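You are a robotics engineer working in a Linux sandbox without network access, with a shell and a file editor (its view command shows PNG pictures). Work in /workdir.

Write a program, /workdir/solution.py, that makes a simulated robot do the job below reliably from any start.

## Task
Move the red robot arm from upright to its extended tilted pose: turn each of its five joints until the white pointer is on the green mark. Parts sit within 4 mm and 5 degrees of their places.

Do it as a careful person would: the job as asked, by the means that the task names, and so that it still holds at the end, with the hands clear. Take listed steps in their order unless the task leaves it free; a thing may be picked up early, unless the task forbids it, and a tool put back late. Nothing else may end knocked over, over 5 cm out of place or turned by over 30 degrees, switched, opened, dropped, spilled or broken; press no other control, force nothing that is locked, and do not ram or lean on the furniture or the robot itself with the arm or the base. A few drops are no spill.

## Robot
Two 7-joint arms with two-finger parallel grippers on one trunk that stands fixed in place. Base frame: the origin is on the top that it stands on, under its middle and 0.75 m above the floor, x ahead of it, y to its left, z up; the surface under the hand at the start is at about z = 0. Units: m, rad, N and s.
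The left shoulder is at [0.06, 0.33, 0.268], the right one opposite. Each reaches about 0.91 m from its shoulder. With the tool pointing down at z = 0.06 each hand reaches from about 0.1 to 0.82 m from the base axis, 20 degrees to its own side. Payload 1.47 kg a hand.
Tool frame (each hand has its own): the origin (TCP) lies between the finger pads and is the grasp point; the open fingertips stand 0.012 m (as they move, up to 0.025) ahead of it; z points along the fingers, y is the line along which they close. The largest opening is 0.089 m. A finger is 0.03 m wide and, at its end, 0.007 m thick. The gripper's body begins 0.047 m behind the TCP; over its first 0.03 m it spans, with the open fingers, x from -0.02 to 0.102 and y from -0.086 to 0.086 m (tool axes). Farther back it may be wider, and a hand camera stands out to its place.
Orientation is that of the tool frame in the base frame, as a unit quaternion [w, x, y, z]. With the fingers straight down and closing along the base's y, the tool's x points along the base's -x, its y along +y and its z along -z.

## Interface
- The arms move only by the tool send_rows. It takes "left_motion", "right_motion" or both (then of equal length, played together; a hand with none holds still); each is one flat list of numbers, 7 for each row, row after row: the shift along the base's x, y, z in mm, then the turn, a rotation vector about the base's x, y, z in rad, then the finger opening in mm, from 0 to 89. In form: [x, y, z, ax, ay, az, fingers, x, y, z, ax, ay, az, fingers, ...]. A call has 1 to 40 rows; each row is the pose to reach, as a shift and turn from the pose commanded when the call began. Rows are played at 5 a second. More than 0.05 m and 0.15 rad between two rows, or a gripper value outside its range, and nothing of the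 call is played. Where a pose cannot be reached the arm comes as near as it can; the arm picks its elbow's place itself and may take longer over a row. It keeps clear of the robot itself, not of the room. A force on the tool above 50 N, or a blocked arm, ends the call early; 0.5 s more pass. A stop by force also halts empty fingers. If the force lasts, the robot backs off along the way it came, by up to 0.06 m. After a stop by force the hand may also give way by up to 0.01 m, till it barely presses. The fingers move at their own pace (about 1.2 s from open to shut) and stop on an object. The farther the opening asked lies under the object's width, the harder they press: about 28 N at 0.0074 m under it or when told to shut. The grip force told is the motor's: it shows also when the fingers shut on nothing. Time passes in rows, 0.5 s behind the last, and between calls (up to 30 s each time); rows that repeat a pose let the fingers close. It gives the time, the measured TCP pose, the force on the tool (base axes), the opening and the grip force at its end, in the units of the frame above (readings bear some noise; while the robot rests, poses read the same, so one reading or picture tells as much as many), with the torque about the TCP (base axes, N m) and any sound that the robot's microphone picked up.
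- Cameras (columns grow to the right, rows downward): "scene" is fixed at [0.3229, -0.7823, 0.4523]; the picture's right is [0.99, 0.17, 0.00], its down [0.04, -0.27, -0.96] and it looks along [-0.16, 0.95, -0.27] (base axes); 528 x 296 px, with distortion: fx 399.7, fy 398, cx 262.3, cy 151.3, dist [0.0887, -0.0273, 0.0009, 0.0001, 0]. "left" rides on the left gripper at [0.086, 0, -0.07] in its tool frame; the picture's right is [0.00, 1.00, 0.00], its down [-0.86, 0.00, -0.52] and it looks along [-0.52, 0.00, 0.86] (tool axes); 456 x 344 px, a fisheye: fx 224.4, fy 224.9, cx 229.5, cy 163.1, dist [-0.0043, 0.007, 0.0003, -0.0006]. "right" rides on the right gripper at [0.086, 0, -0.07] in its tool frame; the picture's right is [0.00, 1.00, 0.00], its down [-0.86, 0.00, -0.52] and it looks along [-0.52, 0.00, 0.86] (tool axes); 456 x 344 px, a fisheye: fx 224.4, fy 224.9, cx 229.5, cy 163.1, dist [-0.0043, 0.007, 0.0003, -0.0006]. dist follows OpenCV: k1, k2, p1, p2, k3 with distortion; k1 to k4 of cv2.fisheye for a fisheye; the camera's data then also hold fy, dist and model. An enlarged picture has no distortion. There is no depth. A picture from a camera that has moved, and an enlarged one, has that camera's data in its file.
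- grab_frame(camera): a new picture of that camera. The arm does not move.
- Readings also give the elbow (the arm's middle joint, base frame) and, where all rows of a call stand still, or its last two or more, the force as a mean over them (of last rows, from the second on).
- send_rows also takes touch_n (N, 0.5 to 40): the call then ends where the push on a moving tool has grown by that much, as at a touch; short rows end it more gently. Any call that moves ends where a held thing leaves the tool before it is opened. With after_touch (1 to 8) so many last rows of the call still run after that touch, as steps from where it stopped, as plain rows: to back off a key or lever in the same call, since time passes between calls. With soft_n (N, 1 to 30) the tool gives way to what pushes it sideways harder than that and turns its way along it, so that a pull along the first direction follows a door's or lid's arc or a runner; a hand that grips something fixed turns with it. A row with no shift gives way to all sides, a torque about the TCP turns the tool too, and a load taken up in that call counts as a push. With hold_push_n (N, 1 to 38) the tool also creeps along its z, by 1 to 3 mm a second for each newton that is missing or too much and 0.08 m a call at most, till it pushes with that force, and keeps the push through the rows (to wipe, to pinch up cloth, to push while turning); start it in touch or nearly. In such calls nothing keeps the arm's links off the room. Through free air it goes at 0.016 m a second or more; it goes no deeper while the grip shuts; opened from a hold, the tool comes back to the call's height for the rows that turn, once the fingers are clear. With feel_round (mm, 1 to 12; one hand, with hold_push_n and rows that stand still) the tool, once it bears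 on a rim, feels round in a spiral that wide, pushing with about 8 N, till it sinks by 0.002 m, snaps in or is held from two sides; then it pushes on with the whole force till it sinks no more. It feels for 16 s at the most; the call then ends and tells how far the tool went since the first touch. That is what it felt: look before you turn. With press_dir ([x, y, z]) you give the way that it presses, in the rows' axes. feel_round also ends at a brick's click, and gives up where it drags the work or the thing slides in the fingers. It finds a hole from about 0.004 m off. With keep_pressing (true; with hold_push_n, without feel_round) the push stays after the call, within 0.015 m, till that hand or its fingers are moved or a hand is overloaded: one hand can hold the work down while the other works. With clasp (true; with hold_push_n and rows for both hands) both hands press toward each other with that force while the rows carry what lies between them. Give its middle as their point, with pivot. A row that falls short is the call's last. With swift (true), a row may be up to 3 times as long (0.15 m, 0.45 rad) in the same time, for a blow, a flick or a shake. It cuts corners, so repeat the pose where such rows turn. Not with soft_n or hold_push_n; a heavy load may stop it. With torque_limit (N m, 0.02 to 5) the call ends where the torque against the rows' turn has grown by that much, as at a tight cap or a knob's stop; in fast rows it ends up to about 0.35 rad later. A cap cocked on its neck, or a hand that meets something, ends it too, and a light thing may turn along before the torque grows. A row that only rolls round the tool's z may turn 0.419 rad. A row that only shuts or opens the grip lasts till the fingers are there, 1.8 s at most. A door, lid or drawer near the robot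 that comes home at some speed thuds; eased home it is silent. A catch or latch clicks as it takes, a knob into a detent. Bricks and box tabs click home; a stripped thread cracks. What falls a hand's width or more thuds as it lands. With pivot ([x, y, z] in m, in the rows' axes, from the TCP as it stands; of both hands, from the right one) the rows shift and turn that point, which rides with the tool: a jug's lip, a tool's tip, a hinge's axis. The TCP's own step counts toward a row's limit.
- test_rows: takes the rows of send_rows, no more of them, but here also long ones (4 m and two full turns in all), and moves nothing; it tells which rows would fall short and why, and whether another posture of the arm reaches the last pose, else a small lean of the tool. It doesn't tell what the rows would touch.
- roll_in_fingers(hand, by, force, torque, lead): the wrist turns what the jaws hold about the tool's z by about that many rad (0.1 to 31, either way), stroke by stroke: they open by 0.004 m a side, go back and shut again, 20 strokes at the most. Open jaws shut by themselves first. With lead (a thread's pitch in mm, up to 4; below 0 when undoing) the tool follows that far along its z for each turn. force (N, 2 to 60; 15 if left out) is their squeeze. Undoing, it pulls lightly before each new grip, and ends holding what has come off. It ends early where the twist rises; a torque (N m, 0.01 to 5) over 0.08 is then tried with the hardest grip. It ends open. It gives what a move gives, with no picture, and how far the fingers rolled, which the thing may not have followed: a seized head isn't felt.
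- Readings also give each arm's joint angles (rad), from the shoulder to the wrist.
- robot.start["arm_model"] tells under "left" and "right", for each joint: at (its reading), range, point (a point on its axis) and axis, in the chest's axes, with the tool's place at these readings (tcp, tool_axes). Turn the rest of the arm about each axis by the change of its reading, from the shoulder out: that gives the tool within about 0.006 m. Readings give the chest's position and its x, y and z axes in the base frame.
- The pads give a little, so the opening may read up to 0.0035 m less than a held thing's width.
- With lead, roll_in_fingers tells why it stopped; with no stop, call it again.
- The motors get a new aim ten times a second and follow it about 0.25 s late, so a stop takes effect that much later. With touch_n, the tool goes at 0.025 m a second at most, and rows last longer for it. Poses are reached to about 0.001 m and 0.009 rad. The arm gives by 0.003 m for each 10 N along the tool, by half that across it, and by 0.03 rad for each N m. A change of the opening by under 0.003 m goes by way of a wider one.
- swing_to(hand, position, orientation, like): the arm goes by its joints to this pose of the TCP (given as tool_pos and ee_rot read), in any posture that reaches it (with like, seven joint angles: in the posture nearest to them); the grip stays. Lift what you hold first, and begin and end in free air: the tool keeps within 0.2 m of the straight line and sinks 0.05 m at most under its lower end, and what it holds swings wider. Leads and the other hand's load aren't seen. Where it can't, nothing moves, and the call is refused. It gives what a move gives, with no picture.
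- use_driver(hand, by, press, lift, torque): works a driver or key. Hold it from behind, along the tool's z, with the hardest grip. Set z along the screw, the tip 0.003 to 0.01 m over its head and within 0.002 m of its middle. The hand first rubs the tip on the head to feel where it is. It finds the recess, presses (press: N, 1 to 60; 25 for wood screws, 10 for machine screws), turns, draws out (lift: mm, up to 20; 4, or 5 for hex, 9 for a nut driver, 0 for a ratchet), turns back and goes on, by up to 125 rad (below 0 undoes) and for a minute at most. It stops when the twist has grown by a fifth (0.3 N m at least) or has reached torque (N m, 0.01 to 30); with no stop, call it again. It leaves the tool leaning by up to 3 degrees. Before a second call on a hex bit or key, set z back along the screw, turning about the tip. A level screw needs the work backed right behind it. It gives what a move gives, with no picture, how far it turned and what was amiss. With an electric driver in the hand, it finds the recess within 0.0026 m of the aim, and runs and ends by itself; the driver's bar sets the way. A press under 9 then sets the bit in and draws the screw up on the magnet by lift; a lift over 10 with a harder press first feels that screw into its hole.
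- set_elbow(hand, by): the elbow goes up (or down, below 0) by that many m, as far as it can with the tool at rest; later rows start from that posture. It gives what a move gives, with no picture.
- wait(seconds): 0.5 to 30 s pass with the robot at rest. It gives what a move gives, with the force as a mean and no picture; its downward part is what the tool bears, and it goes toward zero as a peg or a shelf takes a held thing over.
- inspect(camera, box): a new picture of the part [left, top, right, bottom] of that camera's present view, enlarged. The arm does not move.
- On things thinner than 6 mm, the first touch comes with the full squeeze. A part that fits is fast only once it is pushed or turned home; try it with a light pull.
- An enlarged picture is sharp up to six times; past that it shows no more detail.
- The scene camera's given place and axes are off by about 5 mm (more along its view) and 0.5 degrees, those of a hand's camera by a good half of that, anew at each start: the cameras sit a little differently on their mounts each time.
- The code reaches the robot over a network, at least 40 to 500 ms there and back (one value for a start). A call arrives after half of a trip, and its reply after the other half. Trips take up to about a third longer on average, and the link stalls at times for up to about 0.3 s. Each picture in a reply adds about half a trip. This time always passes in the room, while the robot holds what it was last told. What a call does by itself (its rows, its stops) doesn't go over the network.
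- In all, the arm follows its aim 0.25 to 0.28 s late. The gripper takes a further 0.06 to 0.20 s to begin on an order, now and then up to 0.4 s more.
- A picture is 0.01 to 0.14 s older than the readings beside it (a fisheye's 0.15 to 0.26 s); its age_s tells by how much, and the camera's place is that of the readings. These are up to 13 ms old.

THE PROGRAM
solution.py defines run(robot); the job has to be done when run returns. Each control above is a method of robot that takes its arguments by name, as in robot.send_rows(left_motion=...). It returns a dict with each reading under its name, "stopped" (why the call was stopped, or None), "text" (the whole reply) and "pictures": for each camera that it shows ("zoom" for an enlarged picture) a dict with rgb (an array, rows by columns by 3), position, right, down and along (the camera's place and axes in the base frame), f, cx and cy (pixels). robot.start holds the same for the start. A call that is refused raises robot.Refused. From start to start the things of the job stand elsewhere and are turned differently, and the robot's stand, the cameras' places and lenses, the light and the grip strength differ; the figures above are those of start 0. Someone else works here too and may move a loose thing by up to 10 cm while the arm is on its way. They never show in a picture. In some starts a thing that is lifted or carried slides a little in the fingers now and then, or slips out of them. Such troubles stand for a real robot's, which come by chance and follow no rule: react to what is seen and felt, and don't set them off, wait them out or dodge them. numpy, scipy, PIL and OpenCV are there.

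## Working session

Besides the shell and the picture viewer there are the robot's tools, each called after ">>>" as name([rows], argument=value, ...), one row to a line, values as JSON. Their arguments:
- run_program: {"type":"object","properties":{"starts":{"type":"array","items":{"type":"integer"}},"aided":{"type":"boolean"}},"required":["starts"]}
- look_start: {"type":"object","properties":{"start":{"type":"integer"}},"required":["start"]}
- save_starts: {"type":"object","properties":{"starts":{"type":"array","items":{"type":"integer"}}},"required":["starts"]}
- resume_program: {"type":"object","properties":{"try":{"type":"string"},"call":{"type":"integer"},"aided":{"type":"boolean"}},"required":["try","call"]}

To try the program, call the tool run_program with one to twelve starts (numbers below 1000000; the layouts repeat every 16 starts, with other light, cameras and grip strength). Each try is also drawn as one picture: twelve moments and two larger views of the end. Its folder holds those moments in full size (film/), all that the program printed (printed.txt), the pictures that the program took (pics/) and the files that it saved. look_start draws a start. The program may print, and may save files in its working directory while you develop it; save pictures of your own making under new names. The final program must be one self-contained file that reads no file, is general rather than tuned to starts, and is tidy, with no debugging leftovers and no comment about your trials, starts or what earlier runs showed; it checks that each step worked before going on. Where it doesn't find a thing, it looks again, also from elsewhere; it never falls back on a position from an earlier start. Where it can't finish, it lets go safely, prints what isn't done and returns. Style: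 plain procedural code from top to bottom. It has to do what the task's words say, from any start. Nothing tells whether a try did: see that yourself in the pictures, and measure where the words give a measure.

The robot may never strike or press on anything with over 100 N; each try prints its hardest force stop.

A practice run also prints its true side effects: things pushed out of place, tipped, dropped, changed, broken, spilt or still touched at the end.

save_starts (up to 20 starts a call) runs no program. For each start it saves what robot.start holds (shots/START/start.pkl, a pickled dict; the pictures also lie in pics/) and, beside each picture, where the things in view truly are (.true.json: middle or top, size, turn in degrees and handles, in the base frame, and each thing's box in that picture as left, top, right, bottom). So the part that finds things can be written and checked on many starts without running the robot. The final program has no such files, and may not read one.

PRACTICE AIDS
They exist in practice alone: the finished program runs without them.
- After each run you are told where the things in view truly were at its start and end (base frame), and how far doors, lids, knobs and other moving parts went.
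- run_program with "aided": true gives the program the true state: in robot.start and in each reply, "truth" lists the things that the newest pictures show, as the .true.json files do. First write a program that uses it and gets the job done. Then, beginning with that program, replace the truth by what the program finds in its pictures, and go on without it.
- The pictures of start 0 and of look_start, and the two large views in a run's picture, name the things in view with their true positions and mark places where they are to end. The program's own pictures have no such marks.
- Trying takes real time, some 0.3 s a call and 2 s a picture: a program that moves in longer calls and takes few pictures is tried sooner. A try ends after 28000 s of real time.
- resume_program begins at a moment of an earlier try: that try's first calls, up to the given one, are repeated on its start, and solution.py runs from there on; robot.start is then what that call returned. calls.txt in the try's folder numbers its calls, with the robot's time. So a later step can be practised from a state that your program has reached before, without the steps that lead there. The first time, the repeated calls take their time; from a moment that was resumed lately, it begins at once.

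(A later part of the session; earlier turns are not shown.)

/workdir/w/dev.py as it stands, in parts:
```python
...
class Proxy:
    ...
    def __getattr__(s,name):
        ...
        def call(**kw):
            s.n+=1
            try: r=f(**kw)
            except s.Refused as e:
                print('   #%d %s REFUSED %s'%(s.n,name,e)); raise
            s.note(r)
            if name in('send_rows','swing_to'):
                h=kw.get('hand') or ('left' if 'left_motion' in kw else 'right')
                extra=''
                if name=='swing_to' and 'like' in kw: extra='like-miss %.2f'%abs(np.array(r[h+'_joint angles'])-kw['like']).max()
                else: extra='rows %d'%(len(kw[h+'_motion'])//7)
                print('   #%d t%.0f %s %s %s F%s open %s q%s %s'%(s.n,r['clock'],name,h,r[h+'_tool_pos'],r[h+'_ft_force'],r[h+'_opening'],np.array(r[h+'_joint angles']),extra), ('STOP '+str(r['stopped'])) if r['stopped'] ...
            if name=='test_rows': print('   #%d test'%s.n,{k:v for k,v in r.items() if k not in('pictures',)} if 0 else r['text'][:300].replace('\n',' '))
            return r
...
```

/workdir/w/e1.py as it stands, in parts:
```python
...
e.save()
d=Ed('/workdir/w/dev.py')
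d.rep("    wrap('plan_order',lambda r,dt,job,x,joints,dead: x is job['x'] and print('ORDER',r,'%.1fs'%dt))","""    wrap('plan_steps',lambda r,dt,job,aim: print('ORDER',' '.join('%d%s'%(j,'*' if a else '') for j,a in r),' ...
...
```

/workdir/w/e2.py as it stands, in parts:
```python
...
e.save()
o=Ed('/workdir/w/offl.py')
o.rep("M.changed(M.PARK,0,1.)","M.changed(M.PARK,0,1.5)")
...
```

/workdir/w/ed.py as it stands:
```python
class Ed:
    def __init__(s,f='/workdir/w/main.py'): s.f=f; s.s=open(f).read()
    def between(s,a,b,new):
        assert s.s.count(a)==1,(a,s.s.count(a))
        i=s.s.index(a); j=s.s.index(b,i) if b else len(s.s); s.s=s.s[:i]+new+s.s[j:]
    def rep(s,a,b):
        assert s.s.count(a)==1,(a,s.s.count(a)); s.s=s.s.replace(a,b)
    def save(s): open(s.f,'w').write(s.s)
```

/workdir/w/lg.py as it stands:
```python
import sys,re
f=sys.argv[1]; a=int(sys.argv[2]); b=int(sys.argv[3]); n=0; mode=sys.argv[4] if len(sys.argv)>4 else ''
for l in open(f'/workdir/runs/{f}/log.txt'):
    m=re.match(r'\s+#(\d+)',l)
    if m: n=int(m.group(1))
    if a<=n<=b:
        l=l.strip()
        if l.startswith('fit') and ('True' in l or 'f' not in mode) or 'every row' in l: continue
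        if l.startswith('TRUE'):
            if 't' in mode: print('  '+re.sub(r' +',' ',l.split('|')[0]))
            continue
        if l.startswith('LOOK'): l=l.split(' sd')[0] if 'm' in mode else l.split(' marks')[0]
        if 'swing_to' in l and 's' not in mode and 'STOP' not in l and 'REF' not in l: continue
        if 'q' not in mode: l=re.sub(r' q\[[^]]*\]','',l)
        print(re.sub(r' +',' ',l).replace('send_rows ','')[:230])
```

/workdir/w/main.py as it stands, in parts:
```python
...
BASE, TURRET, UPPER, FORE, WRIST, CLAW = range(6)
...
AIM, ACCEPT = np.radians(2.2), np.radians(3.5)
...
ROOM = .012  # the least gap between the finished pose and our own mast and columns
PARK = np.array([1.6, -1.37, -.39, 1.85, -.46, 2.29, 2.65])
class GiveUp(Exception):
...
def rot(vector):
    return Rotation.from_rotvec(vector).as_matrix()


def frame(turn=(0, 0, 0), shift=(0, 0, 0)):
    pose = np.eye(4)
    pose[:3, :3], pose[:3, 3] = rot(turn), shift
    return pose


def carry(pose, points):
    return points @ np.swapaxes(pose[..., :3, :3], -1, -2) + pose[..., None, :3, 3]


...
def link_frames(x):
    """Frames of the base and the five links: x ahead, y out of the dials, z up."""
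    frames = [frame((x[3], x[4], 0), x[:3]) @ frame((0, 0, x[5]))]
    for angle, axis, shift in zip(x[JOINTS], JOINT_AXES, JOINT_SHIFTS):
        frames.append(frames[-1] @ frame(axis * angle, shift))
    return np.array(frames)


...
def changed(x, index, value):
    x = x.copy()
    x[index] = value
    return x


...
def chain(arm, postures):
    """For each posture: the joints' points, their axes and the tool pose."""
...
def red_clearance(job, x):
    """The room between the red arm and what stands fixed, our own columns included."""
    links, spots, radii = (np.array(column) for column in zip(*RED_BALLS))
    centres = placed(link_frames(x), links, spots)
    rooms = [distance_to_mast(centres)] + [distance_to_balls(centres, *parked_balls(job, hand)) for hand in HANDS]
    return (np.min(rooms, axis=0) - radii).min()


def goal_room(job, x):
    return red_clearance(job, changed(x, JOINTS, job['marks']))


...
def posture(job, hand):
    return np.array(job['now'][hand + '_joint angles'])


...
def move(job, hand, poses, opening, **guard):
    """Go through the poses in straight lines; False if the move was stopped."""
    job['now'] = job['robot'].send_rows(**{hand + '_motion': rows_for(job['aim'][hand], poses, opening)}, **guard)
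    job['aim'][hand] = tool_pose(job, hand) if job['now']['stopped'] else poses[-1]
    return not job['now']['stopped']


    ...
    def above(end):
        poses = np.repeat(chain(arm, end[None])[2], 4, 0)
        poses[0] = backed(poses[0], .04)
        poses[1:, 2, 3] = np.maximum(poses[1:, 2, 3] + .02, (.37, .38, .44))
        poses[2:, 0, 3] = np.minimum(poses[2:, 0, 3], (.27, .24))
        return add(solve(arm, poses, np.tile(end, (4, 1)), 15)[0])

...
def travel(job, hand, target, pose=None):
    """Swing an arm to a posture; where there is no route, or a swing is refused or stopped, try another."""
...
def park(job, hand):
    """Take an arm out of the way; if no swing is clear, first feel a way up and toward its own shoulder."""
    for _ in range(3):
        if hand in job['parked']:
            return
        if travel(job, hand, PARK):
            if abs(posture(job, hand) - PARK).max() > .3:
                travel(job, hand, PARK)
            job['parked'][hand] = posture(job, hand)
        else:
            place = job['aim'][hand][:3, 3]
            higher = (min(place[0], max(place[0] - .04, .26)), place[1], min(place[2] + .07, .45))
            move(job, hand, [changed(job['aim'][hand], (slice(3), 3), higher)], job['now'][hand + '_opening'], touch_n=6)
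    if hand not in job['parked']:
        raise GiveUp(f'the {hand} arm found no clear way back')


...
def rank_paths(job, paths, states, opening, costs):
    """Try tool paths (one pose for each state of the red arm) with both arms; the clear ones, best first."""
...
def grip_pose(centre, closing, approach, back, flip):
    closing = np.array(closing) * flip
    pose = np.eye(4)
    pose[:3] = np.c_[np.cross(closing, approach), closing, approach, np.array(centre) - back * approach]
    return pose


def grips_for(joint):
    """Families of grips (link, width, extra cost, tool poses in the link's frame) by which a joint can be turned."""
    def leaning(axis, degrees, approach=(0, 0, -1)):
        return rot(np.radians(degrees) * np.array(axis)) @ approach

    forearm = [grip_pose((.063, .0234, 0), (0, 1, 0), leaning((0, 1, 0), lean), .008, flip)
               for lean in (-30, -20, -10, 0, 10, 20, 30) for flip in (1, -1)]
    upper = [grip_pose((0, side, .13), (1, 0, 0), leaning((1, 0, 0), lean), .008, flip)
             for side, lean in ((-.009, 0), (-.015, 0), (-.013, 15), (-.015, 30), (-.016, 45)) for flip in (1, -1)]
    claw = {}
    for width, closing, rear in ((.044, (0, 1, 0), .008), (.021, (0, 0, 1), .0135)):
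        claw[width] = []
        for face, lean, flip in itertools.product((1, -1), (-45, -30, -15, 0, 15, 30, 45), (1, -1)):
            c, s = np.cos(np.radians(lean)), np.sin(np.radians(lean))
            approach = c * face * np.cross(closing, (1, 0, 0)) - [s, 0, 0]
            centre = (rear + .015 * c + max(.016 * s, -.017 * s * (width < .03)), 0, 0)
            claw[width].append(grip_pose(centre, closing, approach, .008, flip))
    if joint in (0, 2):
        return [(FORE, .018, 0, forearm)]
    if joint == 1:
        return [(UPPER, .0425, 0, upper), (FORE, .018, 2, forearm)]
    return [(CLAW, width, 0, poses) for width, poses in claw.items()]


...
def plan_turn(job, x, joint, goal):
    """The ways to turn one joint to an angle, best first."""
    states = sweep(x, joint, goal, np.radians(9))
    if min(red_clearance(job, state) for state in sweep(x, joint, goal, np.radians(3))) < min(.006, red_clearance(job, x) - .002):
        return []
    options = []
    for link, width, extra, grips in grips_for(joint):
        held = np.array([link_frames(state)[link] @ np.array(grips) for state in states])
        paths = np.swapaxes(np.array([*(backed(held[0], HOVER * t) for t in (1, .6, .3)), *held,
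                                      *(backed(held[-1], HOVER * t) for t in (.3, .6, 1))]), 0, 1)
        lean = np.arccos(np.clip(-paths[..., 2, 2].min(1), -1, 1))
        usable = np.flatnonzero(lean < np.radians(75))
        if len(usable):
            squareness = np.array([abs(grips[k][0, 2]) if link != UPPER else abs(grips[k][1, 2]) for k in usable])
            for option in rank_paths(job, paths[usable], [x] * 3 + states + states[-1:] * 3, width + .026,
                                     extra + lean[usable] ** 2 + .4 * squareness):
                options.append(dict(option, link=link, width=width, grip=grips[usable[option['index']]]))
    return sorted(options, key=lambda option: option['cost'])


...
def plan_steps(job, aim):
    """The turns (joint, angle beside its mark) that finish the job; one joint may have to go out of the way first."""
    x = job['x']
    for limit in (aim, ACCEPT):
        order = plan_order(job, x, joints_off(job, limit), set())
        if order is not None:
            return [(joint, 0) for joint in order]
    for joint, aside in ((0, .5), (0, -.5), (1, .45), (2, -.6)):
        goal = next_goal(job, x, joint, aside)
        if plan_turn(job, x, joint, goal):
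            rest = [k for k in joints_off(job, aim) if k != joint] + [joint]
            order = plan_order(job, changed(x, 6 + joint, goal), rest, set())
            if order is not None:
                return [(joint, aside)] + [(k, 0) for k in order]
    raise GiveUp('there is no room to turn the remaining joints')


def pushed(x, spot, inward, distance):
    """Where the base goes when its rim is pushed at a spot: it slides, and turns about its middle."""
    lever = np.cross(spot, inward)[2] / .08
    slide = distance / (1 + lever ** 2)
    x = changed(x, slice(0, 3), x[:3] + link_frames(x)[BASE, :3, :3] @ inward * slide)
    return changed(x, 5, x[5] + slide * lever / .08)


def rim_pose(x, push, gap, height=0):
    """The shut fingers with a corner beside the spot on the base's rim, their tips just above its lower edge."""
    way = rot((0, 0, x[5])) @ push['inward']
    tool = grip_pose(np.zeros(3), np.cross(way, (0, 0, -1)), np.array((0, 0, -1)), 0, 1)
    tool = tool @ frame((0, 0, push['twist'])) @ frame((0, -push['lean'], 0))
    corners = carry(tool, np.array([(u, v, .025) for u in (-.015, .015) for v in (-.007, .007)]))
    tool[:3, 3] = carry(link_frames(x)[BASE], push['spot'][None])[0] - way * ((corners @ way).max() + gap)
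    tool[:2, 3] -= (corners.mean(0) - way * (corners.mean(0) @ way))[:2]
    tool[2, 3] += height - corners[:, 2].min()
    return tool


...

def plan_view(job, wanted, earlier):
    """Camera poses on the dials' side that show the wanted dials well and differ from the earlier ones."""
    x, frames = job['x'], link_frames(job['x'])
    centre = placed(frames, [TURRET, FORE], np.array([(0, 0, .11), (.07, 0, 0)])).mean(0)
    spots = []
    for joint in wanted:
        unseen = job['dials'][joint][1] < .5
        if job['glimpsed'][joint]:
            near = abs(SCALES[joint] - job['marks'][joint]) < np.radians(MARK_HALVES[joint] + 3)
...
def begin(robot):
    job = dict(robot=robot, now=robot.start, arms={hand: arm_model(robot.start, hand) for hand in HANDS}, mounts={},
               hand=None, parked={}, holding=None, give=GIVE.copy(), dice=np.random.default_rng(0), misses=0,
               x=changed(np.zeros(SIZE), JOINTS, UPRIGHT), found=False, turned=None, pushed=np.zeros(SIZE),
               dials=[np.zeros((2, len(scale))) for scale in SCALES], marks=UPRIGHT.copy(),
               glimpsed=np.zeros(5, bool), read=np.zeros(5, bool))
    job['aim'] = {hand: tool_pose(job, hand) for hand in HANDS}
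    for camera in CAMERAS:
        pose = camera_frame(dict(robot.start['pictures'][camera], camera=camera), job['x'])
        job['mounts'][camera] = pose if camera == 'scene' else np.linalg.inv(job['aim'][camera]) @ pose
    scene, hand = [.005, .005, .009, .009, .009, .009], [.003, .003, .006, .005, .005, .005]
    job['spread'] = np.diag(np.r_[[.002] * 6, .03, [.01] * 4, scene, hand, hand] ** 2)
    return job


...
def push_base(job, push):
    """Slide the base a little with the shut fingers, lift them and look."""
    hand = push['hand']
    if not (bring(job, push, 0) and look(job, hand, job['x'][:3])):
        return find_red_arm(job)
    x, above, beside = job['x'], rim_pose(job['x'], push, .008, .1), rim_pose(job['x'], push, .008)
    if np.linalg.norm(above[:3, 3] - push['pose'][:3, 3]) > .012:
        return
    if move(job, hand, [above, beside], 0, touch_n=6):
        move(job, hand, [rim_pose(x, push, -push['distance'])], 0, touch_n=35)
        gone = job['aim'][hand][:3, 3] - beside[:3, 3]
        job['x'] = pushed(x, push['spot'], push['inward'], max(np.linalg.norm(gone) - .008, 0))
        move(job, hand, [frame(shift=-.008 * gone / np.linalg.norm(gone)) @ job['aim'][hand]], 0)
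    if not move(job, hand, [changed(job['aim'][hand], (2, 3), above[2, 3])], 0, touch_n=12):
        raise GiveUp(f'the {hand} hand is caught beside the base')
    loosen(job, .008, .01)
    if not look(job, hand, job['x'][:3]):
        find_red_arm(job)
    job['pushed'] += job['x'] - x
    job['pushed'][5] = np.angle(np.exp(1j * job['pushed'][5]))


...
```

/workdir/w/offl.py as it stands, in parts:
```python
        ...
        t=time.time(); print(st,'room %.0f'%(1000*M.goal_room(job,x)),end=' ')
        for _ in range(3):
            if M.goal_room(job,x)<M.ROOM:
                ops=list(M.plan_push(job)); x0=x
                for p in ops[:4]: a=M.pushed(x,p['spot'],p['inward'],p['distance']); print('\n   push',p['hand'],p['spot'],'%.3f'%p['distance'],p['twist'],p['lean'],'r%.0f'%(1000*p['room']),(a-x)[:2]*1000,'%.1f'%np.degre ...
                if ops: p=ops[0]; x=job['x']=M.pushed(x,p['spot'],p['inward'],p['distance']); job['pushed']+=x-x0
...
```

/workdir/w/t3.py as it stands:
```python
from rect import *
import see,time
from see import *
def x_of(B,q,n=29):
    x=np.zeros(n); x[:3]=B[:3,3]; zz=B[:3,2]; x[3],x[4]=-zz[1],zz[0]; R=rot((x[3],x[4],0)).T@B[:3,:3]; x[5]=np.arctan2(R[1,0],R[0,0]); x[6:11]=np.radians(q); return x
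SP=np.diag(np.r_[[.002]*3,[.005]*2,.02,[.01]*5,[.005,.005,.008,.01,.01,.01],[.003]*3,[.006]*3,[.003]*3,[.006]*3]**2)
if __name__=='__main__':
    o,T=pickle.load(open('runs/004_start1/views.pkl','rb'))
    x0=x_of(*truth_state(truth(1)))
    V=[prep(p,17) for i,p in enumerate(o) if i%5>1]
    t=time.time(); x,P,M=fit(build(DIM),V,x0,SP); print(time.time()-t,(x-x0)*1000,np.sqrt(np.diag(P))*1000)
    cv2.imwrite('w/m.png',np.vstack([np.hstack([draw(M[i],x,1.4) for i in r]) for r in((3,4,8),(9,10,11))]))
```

```bash
cd /workdir/w; cat > e4.py <<'E'
from ed import Ed
e=Ed()
e.rep("""            centre = (rear + .015 * c + max(.016 * s, -.017 * s * (width < .03)), 0, 0)
""","""            over_disc = lean < 0 and width < .034
            centre = (rear + ((.015 - .0135 * s) / c if over_disc else .015 * c + max(.016 * s, 0)), 0, 0)
""")
e.rep("""            if abs(posture(job, hand) - PARK).max() > .3:
                travel(job, hand, PARK)
""","""            rise = chain(job['arms'][hand], PARK[None])[0][0, 3, 2] - job['now'][hand + '_elbow'][2]
            if abs(rise) > .025:
                job['now'] = job['robot'].set_elbow(hand=hand, by=float(rise))
""")
e.rep("< min(.006, red_clearance(job, x) - .002):","< min(job['gap'], red_clearance(job, x) - .002):")
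e.rep("misses=0,","misses=0, gap=.008,")
e.rep("""    for limit in (aim, ACCEPT):
        order = plan_order""","""    for limit, job['gap'] in ((aim, .008), (ACCEPT, .008), (aim, 0), (ACCEPT, 0)):
        order = plan_order""")
e.between("def rim_pose(x, push","def plan_view(",'''def push_pose(x, push, gap, height=0):
    """The shut fingers with a corner so far from the push's spot, their lowest corner level with it."""
    way = rot((0, 0, x[5])) @ push['inward']
    tool = grip_pose(np.zeros(3), np.cross(way, (0, 0, -1)), np.array((0, 0, -1)), 0, 1)
    tool = tool @ frame((0, 0, push['twist'])) @ frame((0, -push['lean'], 0)) @ frame((0, 0, push['flip']))
    corners = carry(tool, np.array([(u, v, .025) for u in (-.015, .015) for v in (-.007, .007)]))
    leading = corners[corners @ way > (corners @ way).max() - .002].mean(0)
    spot = carry(link_frames(x)[BASE], push['spot'][None])[0]
    tool[:2, 3] = (spot - leading - gap * way)[:2]
    tool[2, 3] = max(spot[2], x[2] + .001) + height - corners[:, 2].min()
    return tool


def push_spots():
    """Spots on the base plate's rim and on its drum: place, direction, and how far the fingers may lean there."""
    for inward, offset in itertools.product(np.r_[np.eye(3)[:2], -np.eye(3)[:2]], (-.055, -.03, 0, .03, .055)):
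        yield offset * np.cross((0, 0, 1), inward) - inward * (.085, .075, 0), inward, (0, .2)
    for angle in np.radians(np.arange(0, 360, 20)):
        inward = np.array([np.cos(angle), np.sin(angle), 0])
        yield (0, 0, .018) - .055 * inward, inward, (.45, .7)


def plan_push(job):
    """Small pushes that give the finished pose more room, best first; none toward us, over the edge of its support."""
    x, pushes = job['x'], []
    for spot, inward, leans in push_spots():
        tried = []
        for distance in np.arange(.006, .04, .004):
            after = pushed(x, spot, inward, distance)
            total = job['pushed'] + after - x
            if (np.linalg.norm(total[:2]) < .038 and abs(total[5]) < .33 and after[0] - x[0] > -.25 * distance
                    and red_clearance(job, after) > min(.006, red_clearance(job, x))):
                tried.append((min(goal_room(job, after), ROOM + .006) - .3 * distance, distance))
        if tried and max(tried)[0] > goal_room(job, x):
            pushes.append(dict(merit=max(tried)[0], spot=spot, inward=inward, leans=leans, distance=min(max(tried)[1], .026)))
    for push in sorted(pushes, key=lambda push: -push['merit']):
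        after = pushed(x, push['spot'], push['inward'], push['distance'])
        ways = [dict(push, twist=twist, lean=lean, flip=flip)
                for twist in (0, -.4, .4, -.8, .8) for lean in push['leans'] for flip in (0, np.pi)]
        paths = [[push_pose(x, way, .008, h) for h in (.1, .05, 0)] + [push_pose(after, way, .008, h) for h in (0, .05, .1)]
                 for way in ways]
        costs = [abs(way['twist']) / 2 + way['lean'] / 2 for way in ways]
        for option in rank_paths(job, np.array(paths), [x] * 3 + [after] * 3, 0, costs)[:1]:
            yield dict(option, **ways[option['index']])


''')
e.between("    x, above, beside = job['x'], rim_pose","    if not move(job, hand, [changed(job['aim'][hand], (2, 3), above",'''    x, above, beside = job['x'], push_pose(job['x'], push, .008, .1), push_pose(job['x'], push, .008)
    if np.linalg.norm(above[:3, 3] - push['pose'][:3, 3]) > .012:
        return
    if not move(job, hand, [above, beside], 0, touch_n=6) and job['aim'][hand][2, 3] < beside[2, 3] + .004:
        beside[2, 3] = job['aim'][hand][2, 3] + .002
        move(job, hand, [beside], 0)
    if np.array_equal(job['aim'][hand], beside):
        way = rot((0, 0, x[5])) @ push['inward']
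        move(job, hand, [frame(shift=(push['distance'] + .01) * way) @ beside], 0, touch_n=30)
        gone = (job['aim'][hand] - beside)[:3, 3] @ way
        job['x'] = pushed(x, push['spot'], push['inward'], max(gone - .01, 0))
        move(job, hand, [frame(shift=-.008 * way) @ job['aim'][hand]], 0)
''')
e.save()
o=Ed('/workdir/w/offl.py')
o.rep("p['lean'],'r%.0f'","p['lean'],p['flip']>0,'r%.0f'")
o.rep("        for _ in range(3):\n","        if M.goal_room(job,x)<M.ROOM: x[6]=0\n        for _ in range(3):\n")
o.save()
d=Ed('/workdir/w/dev.py')
d.rep("            if name=='test_rows'","            if name=='set_elbow': print('   #%d set_elbow'%s.n,kw,np.array(r[kw['hand']+'_joint angles']))\n            if name=='test_rows'")
d.save()
E
python e4.py; cd ..; python w/offl.py 4 12
```

```text
4 room -22 
   push right [0.055 0.075 0.   ] 0.022 -0.8 0.2 False r9 [-2.485 14.731] -7.4 room 21 
   push right [0.03  0.075 0.   ] 0.026 -0.8 0.2 False r9 [-3.792 22.477] -6.1 room 23 
   push left [0.01  0.054 0.018] 0.026 0 0.45 False r4 [ 0.191 25.999] 0.0 room 3 
   push right [0.    0.075 0.   ] 0.026 -0.4 0.2 False r9 [-4.325 25.637] 0.0 room 1 [4, 4, 3, 2, 1] 18.1s | 4:l5 n11 c0.0 r14 | 4:r5 n32 c-0.5 r16 | 3:r5 n12 c0.3 r1 | 2:l3 n134 c-0.9 r27 | 1:r2 n143 c-0.3 r25 
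12 room -0 
   push left [0.052 0.019 0.018] 0.022 -0.8 0.7 False r17 [-0.181 21.999] 0.0 room 19 [4, 4, 3, 1, 2] 9.5s | 4:l5 n37 c-0.5 r20 | 4:r5 n47 c-0.3 r21 | 3:r5 n19 c0.6 r33 | 1:l2 n41 c-0.8 r30 | 2:l3 n12 c-0.3 r28 
```

>>> run_program(starts=[4,12,2,3,6], aided=true)

```text
start 4: the program ran to its end; ended at 565 s after 341 calls; force stops 1, the hardest at 50 N; side effects: none; picture: runs/011_start4/film.png
truly, at the start (base frame, m): robot arm middle [0.227, 0.045, 0.05], turned 10.0 degrees; forearm middle [0.208, -0.014, 0.268], turned to -0.4 degrees (shut -30.0, open 80.0); upper arm middle [0.221, 0.045, 0.209], turned to -0.8 degrees (shut -70.0, open 25.0); wrist middle [0.145, -0.066, 0.265], turned to -0.2 degrees (shut -90.0, open 60.0); monitor middle [0.624, 0.027, 0.347], turned to 0.0 degrees (shut -12.0, open 12.0); gripper middle [0.117, -0.105, 0.263], turned to -0.0 degrees (shut -30.0, open 150.0); monitor power button middle [0.602, -0.203, 0.213], slid to -0.0 (shut 0.0, open 0.002); ctrl key middle [0.471, 0.171, 0.03], slid to -0.0 (shut 0.0, open 0.004); function key middle [0.471, 0.147, 0.03], slid to -0.0 (shut 0.0, open 0.004); shift key middle [0.49, 0.161, 0.032], slid to -0.0 (shut 0.0, open 0.004); caps lock key middle [0.509, 0.166, 0.033], slid to -0.0 (shut 0.0, open 0.004); alt key middle [0.471, 0.123, 0.03], slid to -0.0 (shut 0.0, open 0.004); letter z key middle [0.49, 0.13, 0.032], slid to -0.0 (shut 0.0, open 0.004); tab key middle [0.528, 0.168, 0.035], slid to -0.0 (shut 0.0, open 0.004); letter a key middle [0.509, 0.14, 0.033], slid to -0.0 (shut 0.0, open 0.004); arm turret middle [0.21, 0.056, 0.119], turned to 45.7 degrees (shut -100.0, open 100.0)
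truly, at the end (base frame, m): robot arm middle [0.224, 0.056, 0.05], turned 3.0 degrees; lamp head middle [0.434, -0.198, 0.678], turned to 0.0 degrees (shut -25.0, open 25.0); upper door latch middle [0.429, -0.365, 0.184], turned to 0.0 degrees (shut 0.0, open 90.0); upper arm middle [0.18, 0.055, 0.195], turned to -35.6 degrees (shut -70.0, open 25.0); forearm middle [0.091, 0.025, 0.254], turned to 48.6 degrees (shut -30.0, open 80.0)
truly, parts that move: forearm turns from -30 (shut) to 80 (open) degrees: -0.4 at the start, -1.5 to 49 on the way, 48.6 at the end; upper arm turns from -70 (shut) to 25 (open) degrees: -0.8 at the start, -35.6 to -0.8 on the way, -35.6 at the end; wrist turns from -90 (shut) to 60 (open) degrees: -0.2 at the start, -53.9 to 1.6 on the way, -53.9 at the end; monitor turns from -12 (shut) to 12 (open) degrees: 0 at the start, 0 to 0 on the way, 0 at the end; gripper turns from -30 (shut) to 150 (open) degrees: -0 at the start, -0 to 90.8 on the way, 90.4 at the end; monitor power button slides from 0 (shut) to 2 (open) mm: -0 at the start, -0 to -0 on the way, -0 at the end; ctrl key slides from 0 (shut) to 4 (open) mm: -0 at the start, -0 to -0 on the way, -0 at the end; function key slides from 0 (shut) to 4 (open) mm: -0 at the start, -0 to -0 on the way, -0 at the end
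, 0.0429] F[0.8, 0.2, 0.3] open 0.0 q[ 1.3 -0.1 -0.3  2.7  0.4  0.5  1.3] rows 1 STOP stopped in row 1 (right hand): the force
PUSH right [30. 75.  0.] [-0. -1. -0.] 0.014 total [-3.2 10.5] -5.4 room 8
   #109 t184 send_rows right [0.2112, -0.0466, 0.0429] F[0.2, 0.4, 0.3] open 0.0 q[ 1.3 -0.1 -0.3  2.8  0.4  0.5  1.3] rows 5 STOP stopped in row 5 (right hand): the forc
PUSH right [30. 75.  0.] [-0. -1. -0.] 0.006 total [-3.  10.5] -5.5 room 8
PUSH right [55. 75.  0.] [-0. -1. -0.] 0.006 total [-3.1 11.1] -6.1 room 12
ORDER 4 4 3 2 1 room 12
TURNED 1 False [ 0.5 -7.1  0.6  0.  -0.8]
ORDER 1 room 12
   #271 t462 send_rows right [0.203, -0.044, 0.0405] F[0.3, 0.6, 0.3] open 0.0002 q[-0.3 -0.6  1.5  2.7  0.9  0.7  2.3] rows 6 STOP stopped in row 6 (right hand): the for
PUSH right [30. 75.  0.] [-0. -1. -0.] 0.006 total [-2.9 11.3] -6.2 room 13
ORDER 1 room 13
ORDER 0 room 12
cpu 98 wall 471
['LOOK True b [225.6  56.7  14.8] tilt [ 0.  -1.5] yaw 183.4 q [  0.3 -35.6  48.8 -53.5  90.5] marks [  0.  -35.   49.5 -54.   89.5] [2 2 2 2 2] sd [0.3 0.2 0.2 0.3 1.3]']

start 12: the program ran to its end; ended at 120 s after 61 calls; force stops 0; side effects: none; picture: runs/011_start12/film.png
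truly, at the start (base frame, m): robot arm middle [0.161, -0.013, 0.05], turned 71.0 degrees; gripper middle [0.225, -0.178, 0.271], turned to -0.0 degrees (shut -30.0, open 150.0); wrist middle [0.205, -0.134, 0.271], turned to -0.2 degrees (shut -90.0, open 60.0); forearm middle [0.191, -0.054, 0.271], turned to -0.3 degrees (shut -30.0, open 80.0); monitor middle [0.574, -0.023, 0.347], turned to 0.0 degrees (shut -12.0, open 12.0); monitor power button middle [0.552, -0.252, 0.213], slid to -0.0 (shut 0.0, open 0.002); upper arm middle [0.149, -0.014, 0.208], turned to -0.5 degrees (shut -70.0, open 25.0); upper door latch middle [0.379, -0.415, 0.184], turned to 0.0 degrees (shut 0.0, open 90.0); ctrl key middle [0.421, 0.121, 0.03], slid to -0.0 (shut 0.0, open 0.004); function key middle [0.421, 0.097, 0.03], slid to -0.0 (shut 0.0, open 0.004); shift key middle [0.44, 0.111, 0.032], slid to -0.0 (shut 0.0, open 0.004); caps lock key middle [0.459, 0.116, 0.033], slid to -0.0 (shut 0.0, open 0.004); alt key middle [0.421, 0.073, 0.03], slid to -0.0 (shut 0.0, open 0.004); letter z key middle [0.44, 0.08, 0.032], slid to -0.0 (shut 0.0, open 0.004); letter a key middle [0.459, 0.09, 0.033], slid to -0.0 (shut 0.0, open 0.004); tab key middle [0.478, 0.118, 0.035], slid to -0.0 (shut 0.0, open 0.004)
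truly, at the end (base frame, m): robot arm middle [0.158, 0.007, 0.05], turned 72.0 degrees; upper door latch middle [0.379, -0.415, 0.184], turned to 0.0 degrees (shut 0.0, open 90.0); gripper middle [0.089, -0.169, 0.26], turned to -0.0 degrees (shut -30.0, open 150.0); wrist middle [0.104, -0.123, 0.263], turned to -0.6 degrees (shut -90.0, open 60.0); forearm middle [0.149, -0.055, 0.268], turned to -0.6 degrees (shut -30.0, open 80.0); monitor power button middle [0.552, -0.252, 0.213], slid to -0.0 (shut 0.0, open 0.002); computer side door middle [0.512, -0.422, 0.106], turned to 0.0 degrees (shut 0.0, open 50.0)
truly, parts that move: gripper turns from -30 (shut) to 150 (open) degrees: -0 at the start, -0 to -0 on the way, -0 at the end; wrist turns from -90 (shut) to 60 (open) degrees: -0.2 at the start, -0.6 to -0.2 on the way, -0.6 at the end; forearm turns from -30 (shut) to 80 (open) degrees: -0.3 at the start, -0.6 to -0.3 on the way, -0.6 at the end; monitor turns from -12 (shut) to 12 (open) degrees: 0 at the start, 0 to 0 on the way, 0 at the end; monitor power button slides from 0 (shut) to 2 (open) mm: -0 at the start, -0 to -0 on the way, -0 at the end; upper arm turns from -70 (shut) to 25 (open) degrees: -0.5 at the start, -0.7 to -0.5 on the way, -0.7 at the end; upper door latch turns from 0 (shut) to 90 (open) degrees: 0 at the start, 0 to 0 on the way, 0 at the end; ctrl key slides from 0 (shut) to 4 (open) mm: -0 at the start, -0 to -0 on the way, -0 at the end
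   #59 t114 send_rows left [0.1768, -0.0713, 0.0877] F[0.6, -0.4, 1.2] open 0.0002 q[0.9 0.5 0.2 1.8 0.2 1.5 0.4] rows 4 STOP stopped in row 2 (left hand): the force on t
Stopped: the left hand is caught beside the base
Not done: the shoulder is 34 degrees off its mark.
Not done: the elbow is 50 degrees off its mark.
Not done: the wrist is 51 degrees off its mark.
Not done: the claw roll is 91 degrees off its mark.
cpu 22 wall 100
['LOOK True b [163.5 -11.3  14.9] tilt [ 0.2 -4. ] yaw 250.4 q [ 0.4 -0.8 -0.3 -0.6 -0.4] marks [  0.  -34.5  50.  -52.   90.5] [2 2 2 1 2] sd [0.3 0.2 0.2 0.3 0.9]']

start 2: the program ran to its end; ended at 272 s after 209 calls; force stops 0; side effects: none; picture: runs/011_start2/film.png
truly, at the start (base frame, m): robot arm middle [0.253, 0.104, 0.051], turned 86.0 degrees; monitor middle [0.574, 0.077, 0.347], turned to 0.0 degrees (shut -12.0, open 12.0); gripper middle [0.371, -0.034, 0.27], turned to -0.0 degrees (shut -30.0, open 150.0); wrist middle [0.34, 0.004, 0.27], turned to -0.1 degrees (shut -90.0, open 60.0); forearm middle [0.306, 0.078, 0.271], turned to -0.4 degrees (shut -30.0, open 80.0); monitor power button middle [0.552, -0.152, 0.213], slid to -0.0 (shut 0.0, open 0.002); upper arm middle [0.252, 0.104, 0.21], turned to -0.0 degrees (shut -70.0, open 25.0); small screen middle [0.643, 0.064, 0.085], turned -90.0 degrees; zero key middle [0.498, 0.033, 0.036], slid to -0.0 (shut 0.0, open 0.004); letter o key middle [0.479, 0.042, 0.034], slid to -0.0 (shut 0.0, open 0.004); nine key middle [0.498, 0.052, 0.036], slid to -0.0 (shut 0.0, open 0.004); letter p key middle [0.479, 0.023, 0.034], slid to -0.0 (shut 0.0, open 0.004); letter i key middle [0.479, 0.061, 0.034], slid to -0.0 (shut 0.0, open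 0.004); minus key middle [0.498, 0.014, 0.036], slid to -0.0 (shut 0.0, open 0.004); letter l key middle [0.46, 0.037, 0.033], slid to -0.0 (shut 0.0, open 0.004); eight key middle [0.498, 0.071, 0.036], slid to -0.0 (shut 0.0, open 0.004)
truly, at the end (base frame, m): robot arm middle [0.253, 0.104, 0.051], turned 86.0 degrees; upper door latch middle [0.379, -0.315, 0.184], turned to 0.0 degrees (shut 0.0, open 90.0); gripper middle [0.241, -0.131, 0.24], turned to 90.2 degrees (shut -30.0, open 150.0); wrist middle [0.244, -0.094, 0.271], turned to -55.4 degrees (shut -90.0, open 60.0); forearm middle [0.269, -0.023, 0.263], turned to 49.4 degrees (shut -30.0, open 80.0); lamp arm middle [0.642, -0.246, 0.517], turned to 0.0 degrees (shut -10.0, open 30.0); upper arm middle [0.25, 0.066, 0.198], turned to -34.2 degrees (shut -70.0, open 25.0); arm turret middle [0.234, 0.105, 0.121], turned to 1.5 degrees (shut -100.0, open 100.0)
truly, parts that move: monitor turns from -12 (shut) to 12 (open) degrees: 0 at the start, 0 to 0 on the way, 0 at the end; gripper turns from -30 (shut) to 150 (open) degrees: -0 at the start, -0.1 to 90.7 on the way, 90.2 at the end; wrist turns from -90 (shut) to 60 (open) degrees: -0.1 at the start, -63.4 to 0.3 on the way, -55.4 at the end; forearm turns from -30 (shut) to 80 (open) degrees: -0.4 at the start, -2 to 49.4 on the way, 49.4 at the end; monitor power button slides from 0 (shut) to 2 (open) mm: -0 at the start, -0 to -0 on the way, -0 at the end; upper arm turns from -70 (shut) to 25 (open) degrees: -0 at the start, -34.3 to 1 on the way, -34.2 at the end; zero key slides from 0 (shut) to 4 (open) mm: -0 at the start, -0 to -0 on the way, -0 at the end; letter o key slides from 0 (shut) to 4 (open) mm: -0 at the start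, -0 to -0 on the way, -0 at the end
ORDER 4 4 0 3 1 2 room 176
ORDER 3 1 2 room 170
cpu 68 wall 274
['LOOK True b [253.9 104.5  17.6] tilt [ 0.1 -0.1] yaw 265.6 q [  1.4 -34.2  49.2 -55.   91.5] marks [  0.  -34.5  50.5 -55.   90.5] [2 2 2 2 2] sd [0.3 0.2 0.2 0.3 0.9]']

start 3: the program ran to its end; ended at 243 s after 172 calls; force stops 0; side effects: none; picture: runs/011_start3/film.png
truly, at the start (base frame, m): robot arm middle [0.213, 0.09, 0.051], turned -138.0 degrees; gripper middle [0.224, 0.271, 0.27], turned to -0.0 degrees (shut -30.0, open 150.0); wrist middle [0.22, 0.223, 0.27], turned to -0.1 degrees (shut -90.0, open 60.0); upper arm middle [0.214, 0.09, 0.21], turned to -0.0 degrees (shut -70.0, open 25.0); monitor power button middle [0.602, -0.103, 0.213], slid to -0.0 (shut 0.0, open 0.002); forearm middle [0.194, 0.146, 0.271], turned to -0.4 degrees (shut -30.0, open 80.0); upper door latch middle [0.429, -0.265, 0.184], turned to 0.0 degrees (shut 0.0, open 90.0); arm turret middle [0.232, 0.088, 0.121], turned to 45.0 degrees (shut -100.0, open 100.0); down arrow key middle [0.472, -0.037, 0.03], slid to -0.0 (shut 0.0, open 0.004); left arrow key middle [0.472, -0.018, 0.03], slid to -0.0 (shut 0.0, open 0.004); right arrow key middle [0.472, -0.056, 0.03], slid to -0.0 (shut 0.0, open 0.004); right ctrl key middle [0.472, 0.009, 0.03], slid to -0.0 (shut 0.0, open 0.004); up arrow key middle [0.491, -0.037, 0.032], slid to -0.0 (shut 0.0, open 0.004); monitor middle [0.624, 0.127, 0.347], turned to 0.0 degrees (shut -12.0, open 12.0); menu key middle [0.472, 0.032, 0.03], slid to -0.0 (shut 0.0, open 0.004); right shift key middle [0.491, 0.023, 0.032], slid to -0.0 (shut 0.0, open 0.004)
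truly, at the end (base frame, m): robot arm middle [0.213, 0.09, 0.051], turned -139.0 degrees; wrist middle [0.366, 0.22, 0.27], turned to -52.2 degrees (shut -90.0, open 60.0); forearm middle [0.296, 0.19, 0.262], turned to 49.9 degrees (shut -30.0, open 80.0); gripper middle [0.396, 0.244, 0.241], turned to 90.0 degrees (shut -30.0, open 150.0); upper door latch middle [0.429, -0.265, 0.184], turned to 0.0 degrees (shut 0.0, open 90.0); upper arm middle [0.244, 0.114, 0.198], turned to -35.0 degrees (shut -70.0, open 25.0); lamp head middle [0.434, -0.098, 0.678], turned to 0.0 degrees (shut -25.0, open 25.0)
truly, parts that move: gripper turns from -30 (shut) to 150 (open) degrees: -0 at the start, -0 to 92.3 on the way, 90 at the end; wrist turns from -90 (shut) to 60 (open) degrees: -0.1 at the start, -52.2 to 1.9 on the way, -52.2 at the end; upper arm turns from -70 (shut) to 25 (open) degrees: -0 at the start, -35 to 0.4 on the way, -35 at the end; monitor power button slides from 0 (shut) to 2 (open) mm: -0 at the start, -0 to -0 on the way, -0 at the end; forearm turns from -30 (shut) to 80 (open) degrees: -0.4 at the start, -2 to 49.9 on the way, 49.9 at the end; upper door latch turns from 0 (shut) to 90 (open) degrees: 0 at the start, 0 to 0 on the way, 0 at the end; arm turret turns from -100 (shut) to 100 (open) degrees: 45 at the start, -1.4 to 45 on the way, -1.4 at the end; down arrow key slides from 0 (shut) to 4 (open) mm: -0 at the start, -0 to -0 on the way, -0 at the end
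ORDER 4 4 0 3 1 2 room 195
ORDER 4 3 room 196
   #162 swing_to REFUSED it found no way there; nothing moved
cpu 50 wall 233
['LOOK True b [214.2  89.1  16.3] tilt [ 0.  -0.1] yaw 41.4 q [ -1.4 -35.   49.8 -51.7  91.6] marks [  0.  -35.   50.  -53.5  90.5] [2 2 2 2 2] sd [0.3 0.2 0.2 0.3 1. ]']

start 6: the program ran to its end; ended at 227 s after 127 calls; force stops 0; side effects: none; picture: runs/011_start6/film.png
truly, at the start (base frame, m): robot arm middle [0.221, 0.024, 0.05], turned -171.0 degrees; gripper middle [0.325, 0.17, 0.269], turned to 0.0 degrees (shut -30.0, open 150.0); wrist middle [0.295, 0.132, 0.269], turned to -0.2 degrees (shut -90.0, open 60.0); forearm middle [0.231, 0.082, 0.269], turned to -0.4 degrees (shut -30.0, open 80.0); upper arm middle [0.218, 0.023, 0.208], turned to -0.6 degrees (shut -70.0, open 25.0); monitor middle [0.624, -0.073, 0.347], turned to 0.0 degrees (shut -12.0, open 12.0); arm turret middle [0.234, 0.012, 0.12], turned to 44.4 degrees (shut -100.0, open 100.0); system key middle [0.472, -0.144, 0.03], slid to -0.0 (shut 0.0, open 0.004); right alt key middle [0.472, -0.12, 0.03], slid to -0.0 (shut 0.0, open 0.004); menu key middle [0.472, -0.168, 0.03], slid to -0.0 (shut 0.0, open 0.004); right ctrl key middle [0.472, -0.191, 0.03], slid to -0.0 (shut 0.0, open 0.004); slash key middle [0.491, -0.141, 0.032], slid to -0.0 (shut 0.0, open 0.004); dot key middle [0.491, -0.122, 0.032], slid to -0.0 (shut 0.0, open 0.004); comma key middle [0.491, -0.103, 0.032], slid to -0.0 (shut 0.0, open 0.004); right shift key middle [0.491, -0.177, 0.032], slid to -0.0 (shut 0.0, open 0.004); letter m key middle [0.491, -0.084, 0.032], slid to -0.0 (shut 0.0, open 0.004)
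truly, at the end (base frame, m): robot arm middle [0.221, 0.024, 0.05], turned -171.0 degrees; gripper middle [0.348, 0.111, 0.349], turned to 66.5 degrees (shut -30.0, open 150.0); wrist middle [0.321, 0.094, 0.312], turned to 34.3 degrees (shut -90.0, open 60.0); upper door latch middle [0.429, -0.465, 0.184], turned to 0.0 degrees (shut 0.0, open 90.0); forearm middle [0.25, 0.073, 0.284], turned to 15.4 degrees (shut -30.0, open 80.0); upper arm middle [0.219, 0.023, 0.209], turned to -1.3 degrees (shut -70.0, open 25.0)
truly, parts that move: gripper turns from -30 (shut) to 150 (open) degrees: 0 at the start, -0.3 to 91.4 on the way, 66.5 at the end; wrist turns from -90 (shut) to 60 (open) degrees: -0.2 at the start, -0.8 to 34.3 on the way, 34.3 at the end; forearm turns from -30 (shut) to 80 (open) degrees: -0.4 at the start, -0.4 to 15.4 on the way, 15.4 at the end; upper arm turns from -70 (shut) to 25 (open) degrees: -0.6 at the start, -1.3 to -0.6 on the way, -1.3 at the end; monitor turns from -12 (shut) to 12 (open) degrees: 0 at the start, 0 to 0 on the way, 0 at the end; arm turret turns from -100 (shut) to 100 (open) degrees: 44.4 at the start, 0.2 to 44.6 on the way, 24.2 at the end; system key slides from 0 (shut) to 4 (open) mm: -0 at the start, -0 to -0 on the way, -0 at the end; right alt key slides from 0 (shut) to 4 (open) mm: -0 at the start, -0 to -0 on the way, -0 at the end
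ORDER 4 4 0 3 1 2 room 226
LOOK False b [222.7  24.4  14. ] tilt [ 0.2 -1.6] yaw 8.7 q [ 0.5 -0.9 -0.1 -0.7 91.5] marks [  0.  -34.5  51.  -52.   91. ] [2 2 2 1 2] sd [1.8 1.7 1.7 1.8 2.3]
Stopped: the red arm was not found
Not done: the shoulder is 34 degrees off its mark.
Not done: the elbow is 51 degrees off its mark.
Not done: the wrist is 51 degrees off its mark.
cpu 88 wall 251
['LOOK False b [222.7  24.4  14. ] tilt [ 0.2 -1.6] yaw 8.7 q [ 0.5 -0.9 -0.1 -0.7 91.5] marks [  0.  -34.5  51.  -52.   91. ] [2 2 2 1 2] sd [1.8 1.7 1.7 1.8 2.3]']
```

```bash
cd /workdir; python w/lg.py 011_start6 80 127 sq | cut -c1-200 | head -50; echo; grep -n -B3 -A2 'STOP' runs/011_start4/log.txt | grep -v 'changed by as much' | grep -B3 -A2 STOP | cut -c1-330; echo;  python w/lg.py 011_start12 55 62 q
```

```text
#85 t128 swing_to right [0.2509, -0.3845, 0.4699] F[0.2, -0.3, -0.4] open 0.0436 q[ 0.7 -1. -0.5 1.9 -0.2 2. 1.9] like-miss 0.87
#86 set_elbow {'hand': 'right', 'by': -0.09673254825384114} [ 1.6 -1.4 -0.4 1.9 -0.5 2.3 2.6]
#87 t131 left [0.2513, 0.3847, 0.4696] F[-0.3, -0.3, -0.1] open 0.07 q[ 1.3 -1.2 -0.5 1.9 -0.4 2.2 2.3] rows 1
#88 t134 swing_to left [0.2702, -0.0025, 0.3797] F[-0.1, -0.2, 0.2] open 0.07 q[ 1.4 0.4 0.1 1.7 -1. 2.4 0.7] like-miss 0.01
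#89 t135 swing_to left [0.3573, -0.0024, 0.2717] F[-0.5, 0.0, -0.3] open 0.07 q[ 1.3 0.6 0.1 1.7 -1.1 2.1 0.9] like-miss 0.01
LOOK False b [222.7 24.4 14. ] tilt [ 0.2 -1.6] yaw 8.7 q [ 0.5 -0.9 -0.1 -0.7 91.5]
#98 t153 swing_to left [0.2515, 0.3847, 0.4695] F[0.2, 0.0, 0.9] open 0.07 q[ 0.7 -1. -0.5 1.9 -0.2 2. 1.9] like-miss 0.87
#99 set_elbow {'hand': 'left', 'by': -0.09719807572919392} [ 1.6 -1.4 -0.4 1.9 -0.5 2.3 2.6]
#104 t166 left [0.2513, 0.234, 0.4712] F[0.3, 0.3, 0.4] open 0.089 q[ 1.5 -1.1 -0.4 2. -0.3 1.9 2.7] rows 6
#109 t177 left [0.2531, 0.3838, 0.4694] F[-0.9, 0.2, -0.5] open 0.089 q[ 1.4 -1.3 -0.4 1.9 -0.4 2.2 2.5] rows 6
#110 t179 right [0.251, -0.2347, 0.4697] F[-0.5, 0.0, -0.1] open 0.0888 q[ 1.5 -1.1 -0.4 2. -0.3 1.9 2.7] rows 6
#115 t192 right [0.2514, -0.3841, 0.4696] F[-1.1, -0.8, 0.7] open 0.0888 q[ 1.4 -1.3 -0.4 1.9 -0.4 2.2 2.5] rows 6
#116 t195 left [0.2515, 0.1043, 0.4689] F[-0.1, -0.3, 0.1] open 0.089 q[ 1.7 -0.8 -0.5 2. -0.2 1.7 2.8] rows 12
#121 t208 left [0.2508, 0.3847, 0.4696] F[-0.4, 0.2, 0.0] open 0.089 q[ 1.4 -1.3 -0.4 1.9 -0.4 2.2 2.5] rows 12
#122 t212 right [0.2507, -0.1054, 0.4695] F[-0.3, -1.1, 0.0] open 0.0888 q[ 1.7 -0.8 -0.5 2. -0.2 1.7 2.8] rows 12
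#127 t226 right [0.2503, -0.3838, 0.4691] F[-0.1, 0.4, -0.1] open 0.0888 q[ 1.4 -1.3 -0.4 1.9 -0.4 2.2 2.5] rows 12
Stopped: the red arm was not found
The turret is on its mark, 0.5 degrees from the middle.
Not done: the shoulder is 34 degrees off its mark.
Not done: the elbow is 51 degrees off its mark.
Not done: the wrist is 51 degrees off its mark.
The claw roll is on its mark, 0.5 degrees from the middle.
cpu 88 wall 251

84-  fit 4 views reach 0.008 agree [498 406 251  44  98  82] of [509 481 296  45 115  88] ok True 0.8s
85-LOOK True b [225.8  56.5  14.2] tilt [-0.  -1.5] yaw 184.1 q [-0.2 -0.9 -0.4 -0.8  0.4] marks [  0.  -35.   49.5 -52.5  90.5] [2 2 2 2 2] sd [0.3 0.2 0.2 0.3 1. ]
86-  TRUE b [225.3  56.1  14.6] tilt [-0.  -1.5] yaw -176.0 q [ 0.  -0.9 -0.6 -0.6 -0. ] | err b [ 0.5  0.4 -0.4] tilt [-0.  0.] yaw 0.1 q [-0.2  0.   0.2 -0.2  0.4] tip [0.7 0.6 0.1]
87:   #109 t184 send_rows right [0.2112, -0.0466, 0.0429] F[0.2, 0.4, 0.3] open 0.0 q[ 1.3 -0.1 -0.3  2.8  0.4  0.5  1.3] rows 5 STOP stopped in row 5 (right hand): the force on the tool passed its limit at 50 N (the readings are from after the stop); the commanded pose is now the measured one 
88-   #110 t185 send_rows right [0.2127, -0.0464, 0.0453] F[0.1, 0.4, 0.2] open 0.0 q[ 1.3 -0.1 -0.3  2.8  0.4  0.5  1.3] rows 1  
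89-   #111 t187 send_rows right [0.2118, -0.0375, 0.0451] F[1.2, -16.2, 8.6] open 0.0 q[ 1.3 -0.1 -0.3  2.8  0.4  0.5  1.4] rows 1  

#56 t108 left [0.1778, -0.0988, 0.0616] F[0.0, 0.1, -0.2] open 0.0002 q[1. 0.7 0.2 1.7 0.1 1.5 0.4] rows 5
#57 t110 left [0.1769, -0.072, 0.0644] F[-1.0, -16.1, -0.4] open 0.0002 q[0.9 0.6 0.2 1.8 0.2 1.4 0.3] rows 2
#58 t112 left [0.1775, -0.0724, 0.0627] F[0.0, -2.8, 2.4] open 0.0002 q[1. 0.6 0.2 1.8 0.1 1.4 0.4] rows 1
#59 t114 left [0.1768, -0.0713, 0.0877] F[0.6, -0.4, 1.2] open 0.0002 q[0.9 0.5 0.2 1.8 0.2 1.5 0.4] rows 4 STOP stopped in row 2 (left hand): the force on the tool changed by as much as was asked; the commanded pose now lies on t
Stopped: the left hand is caught beside the base
#61 set_elbow {'hand': 'left', 'by': -0.09437998867084141} [ 1.6 -1.4 -0.4 1.9 -0.5 2.3 2.6]
The turret is on its mark, 0.4 degrees from the middle.
Not done: the shoulder is 34 degrees off its mark.
Not done: the elbow is 50 degrees off its mark.
Not done: the wrist is 51 degrees off its mark.
Not done: the claw roll is 91 degrees off its mark.
cpu 22 wall 100
```

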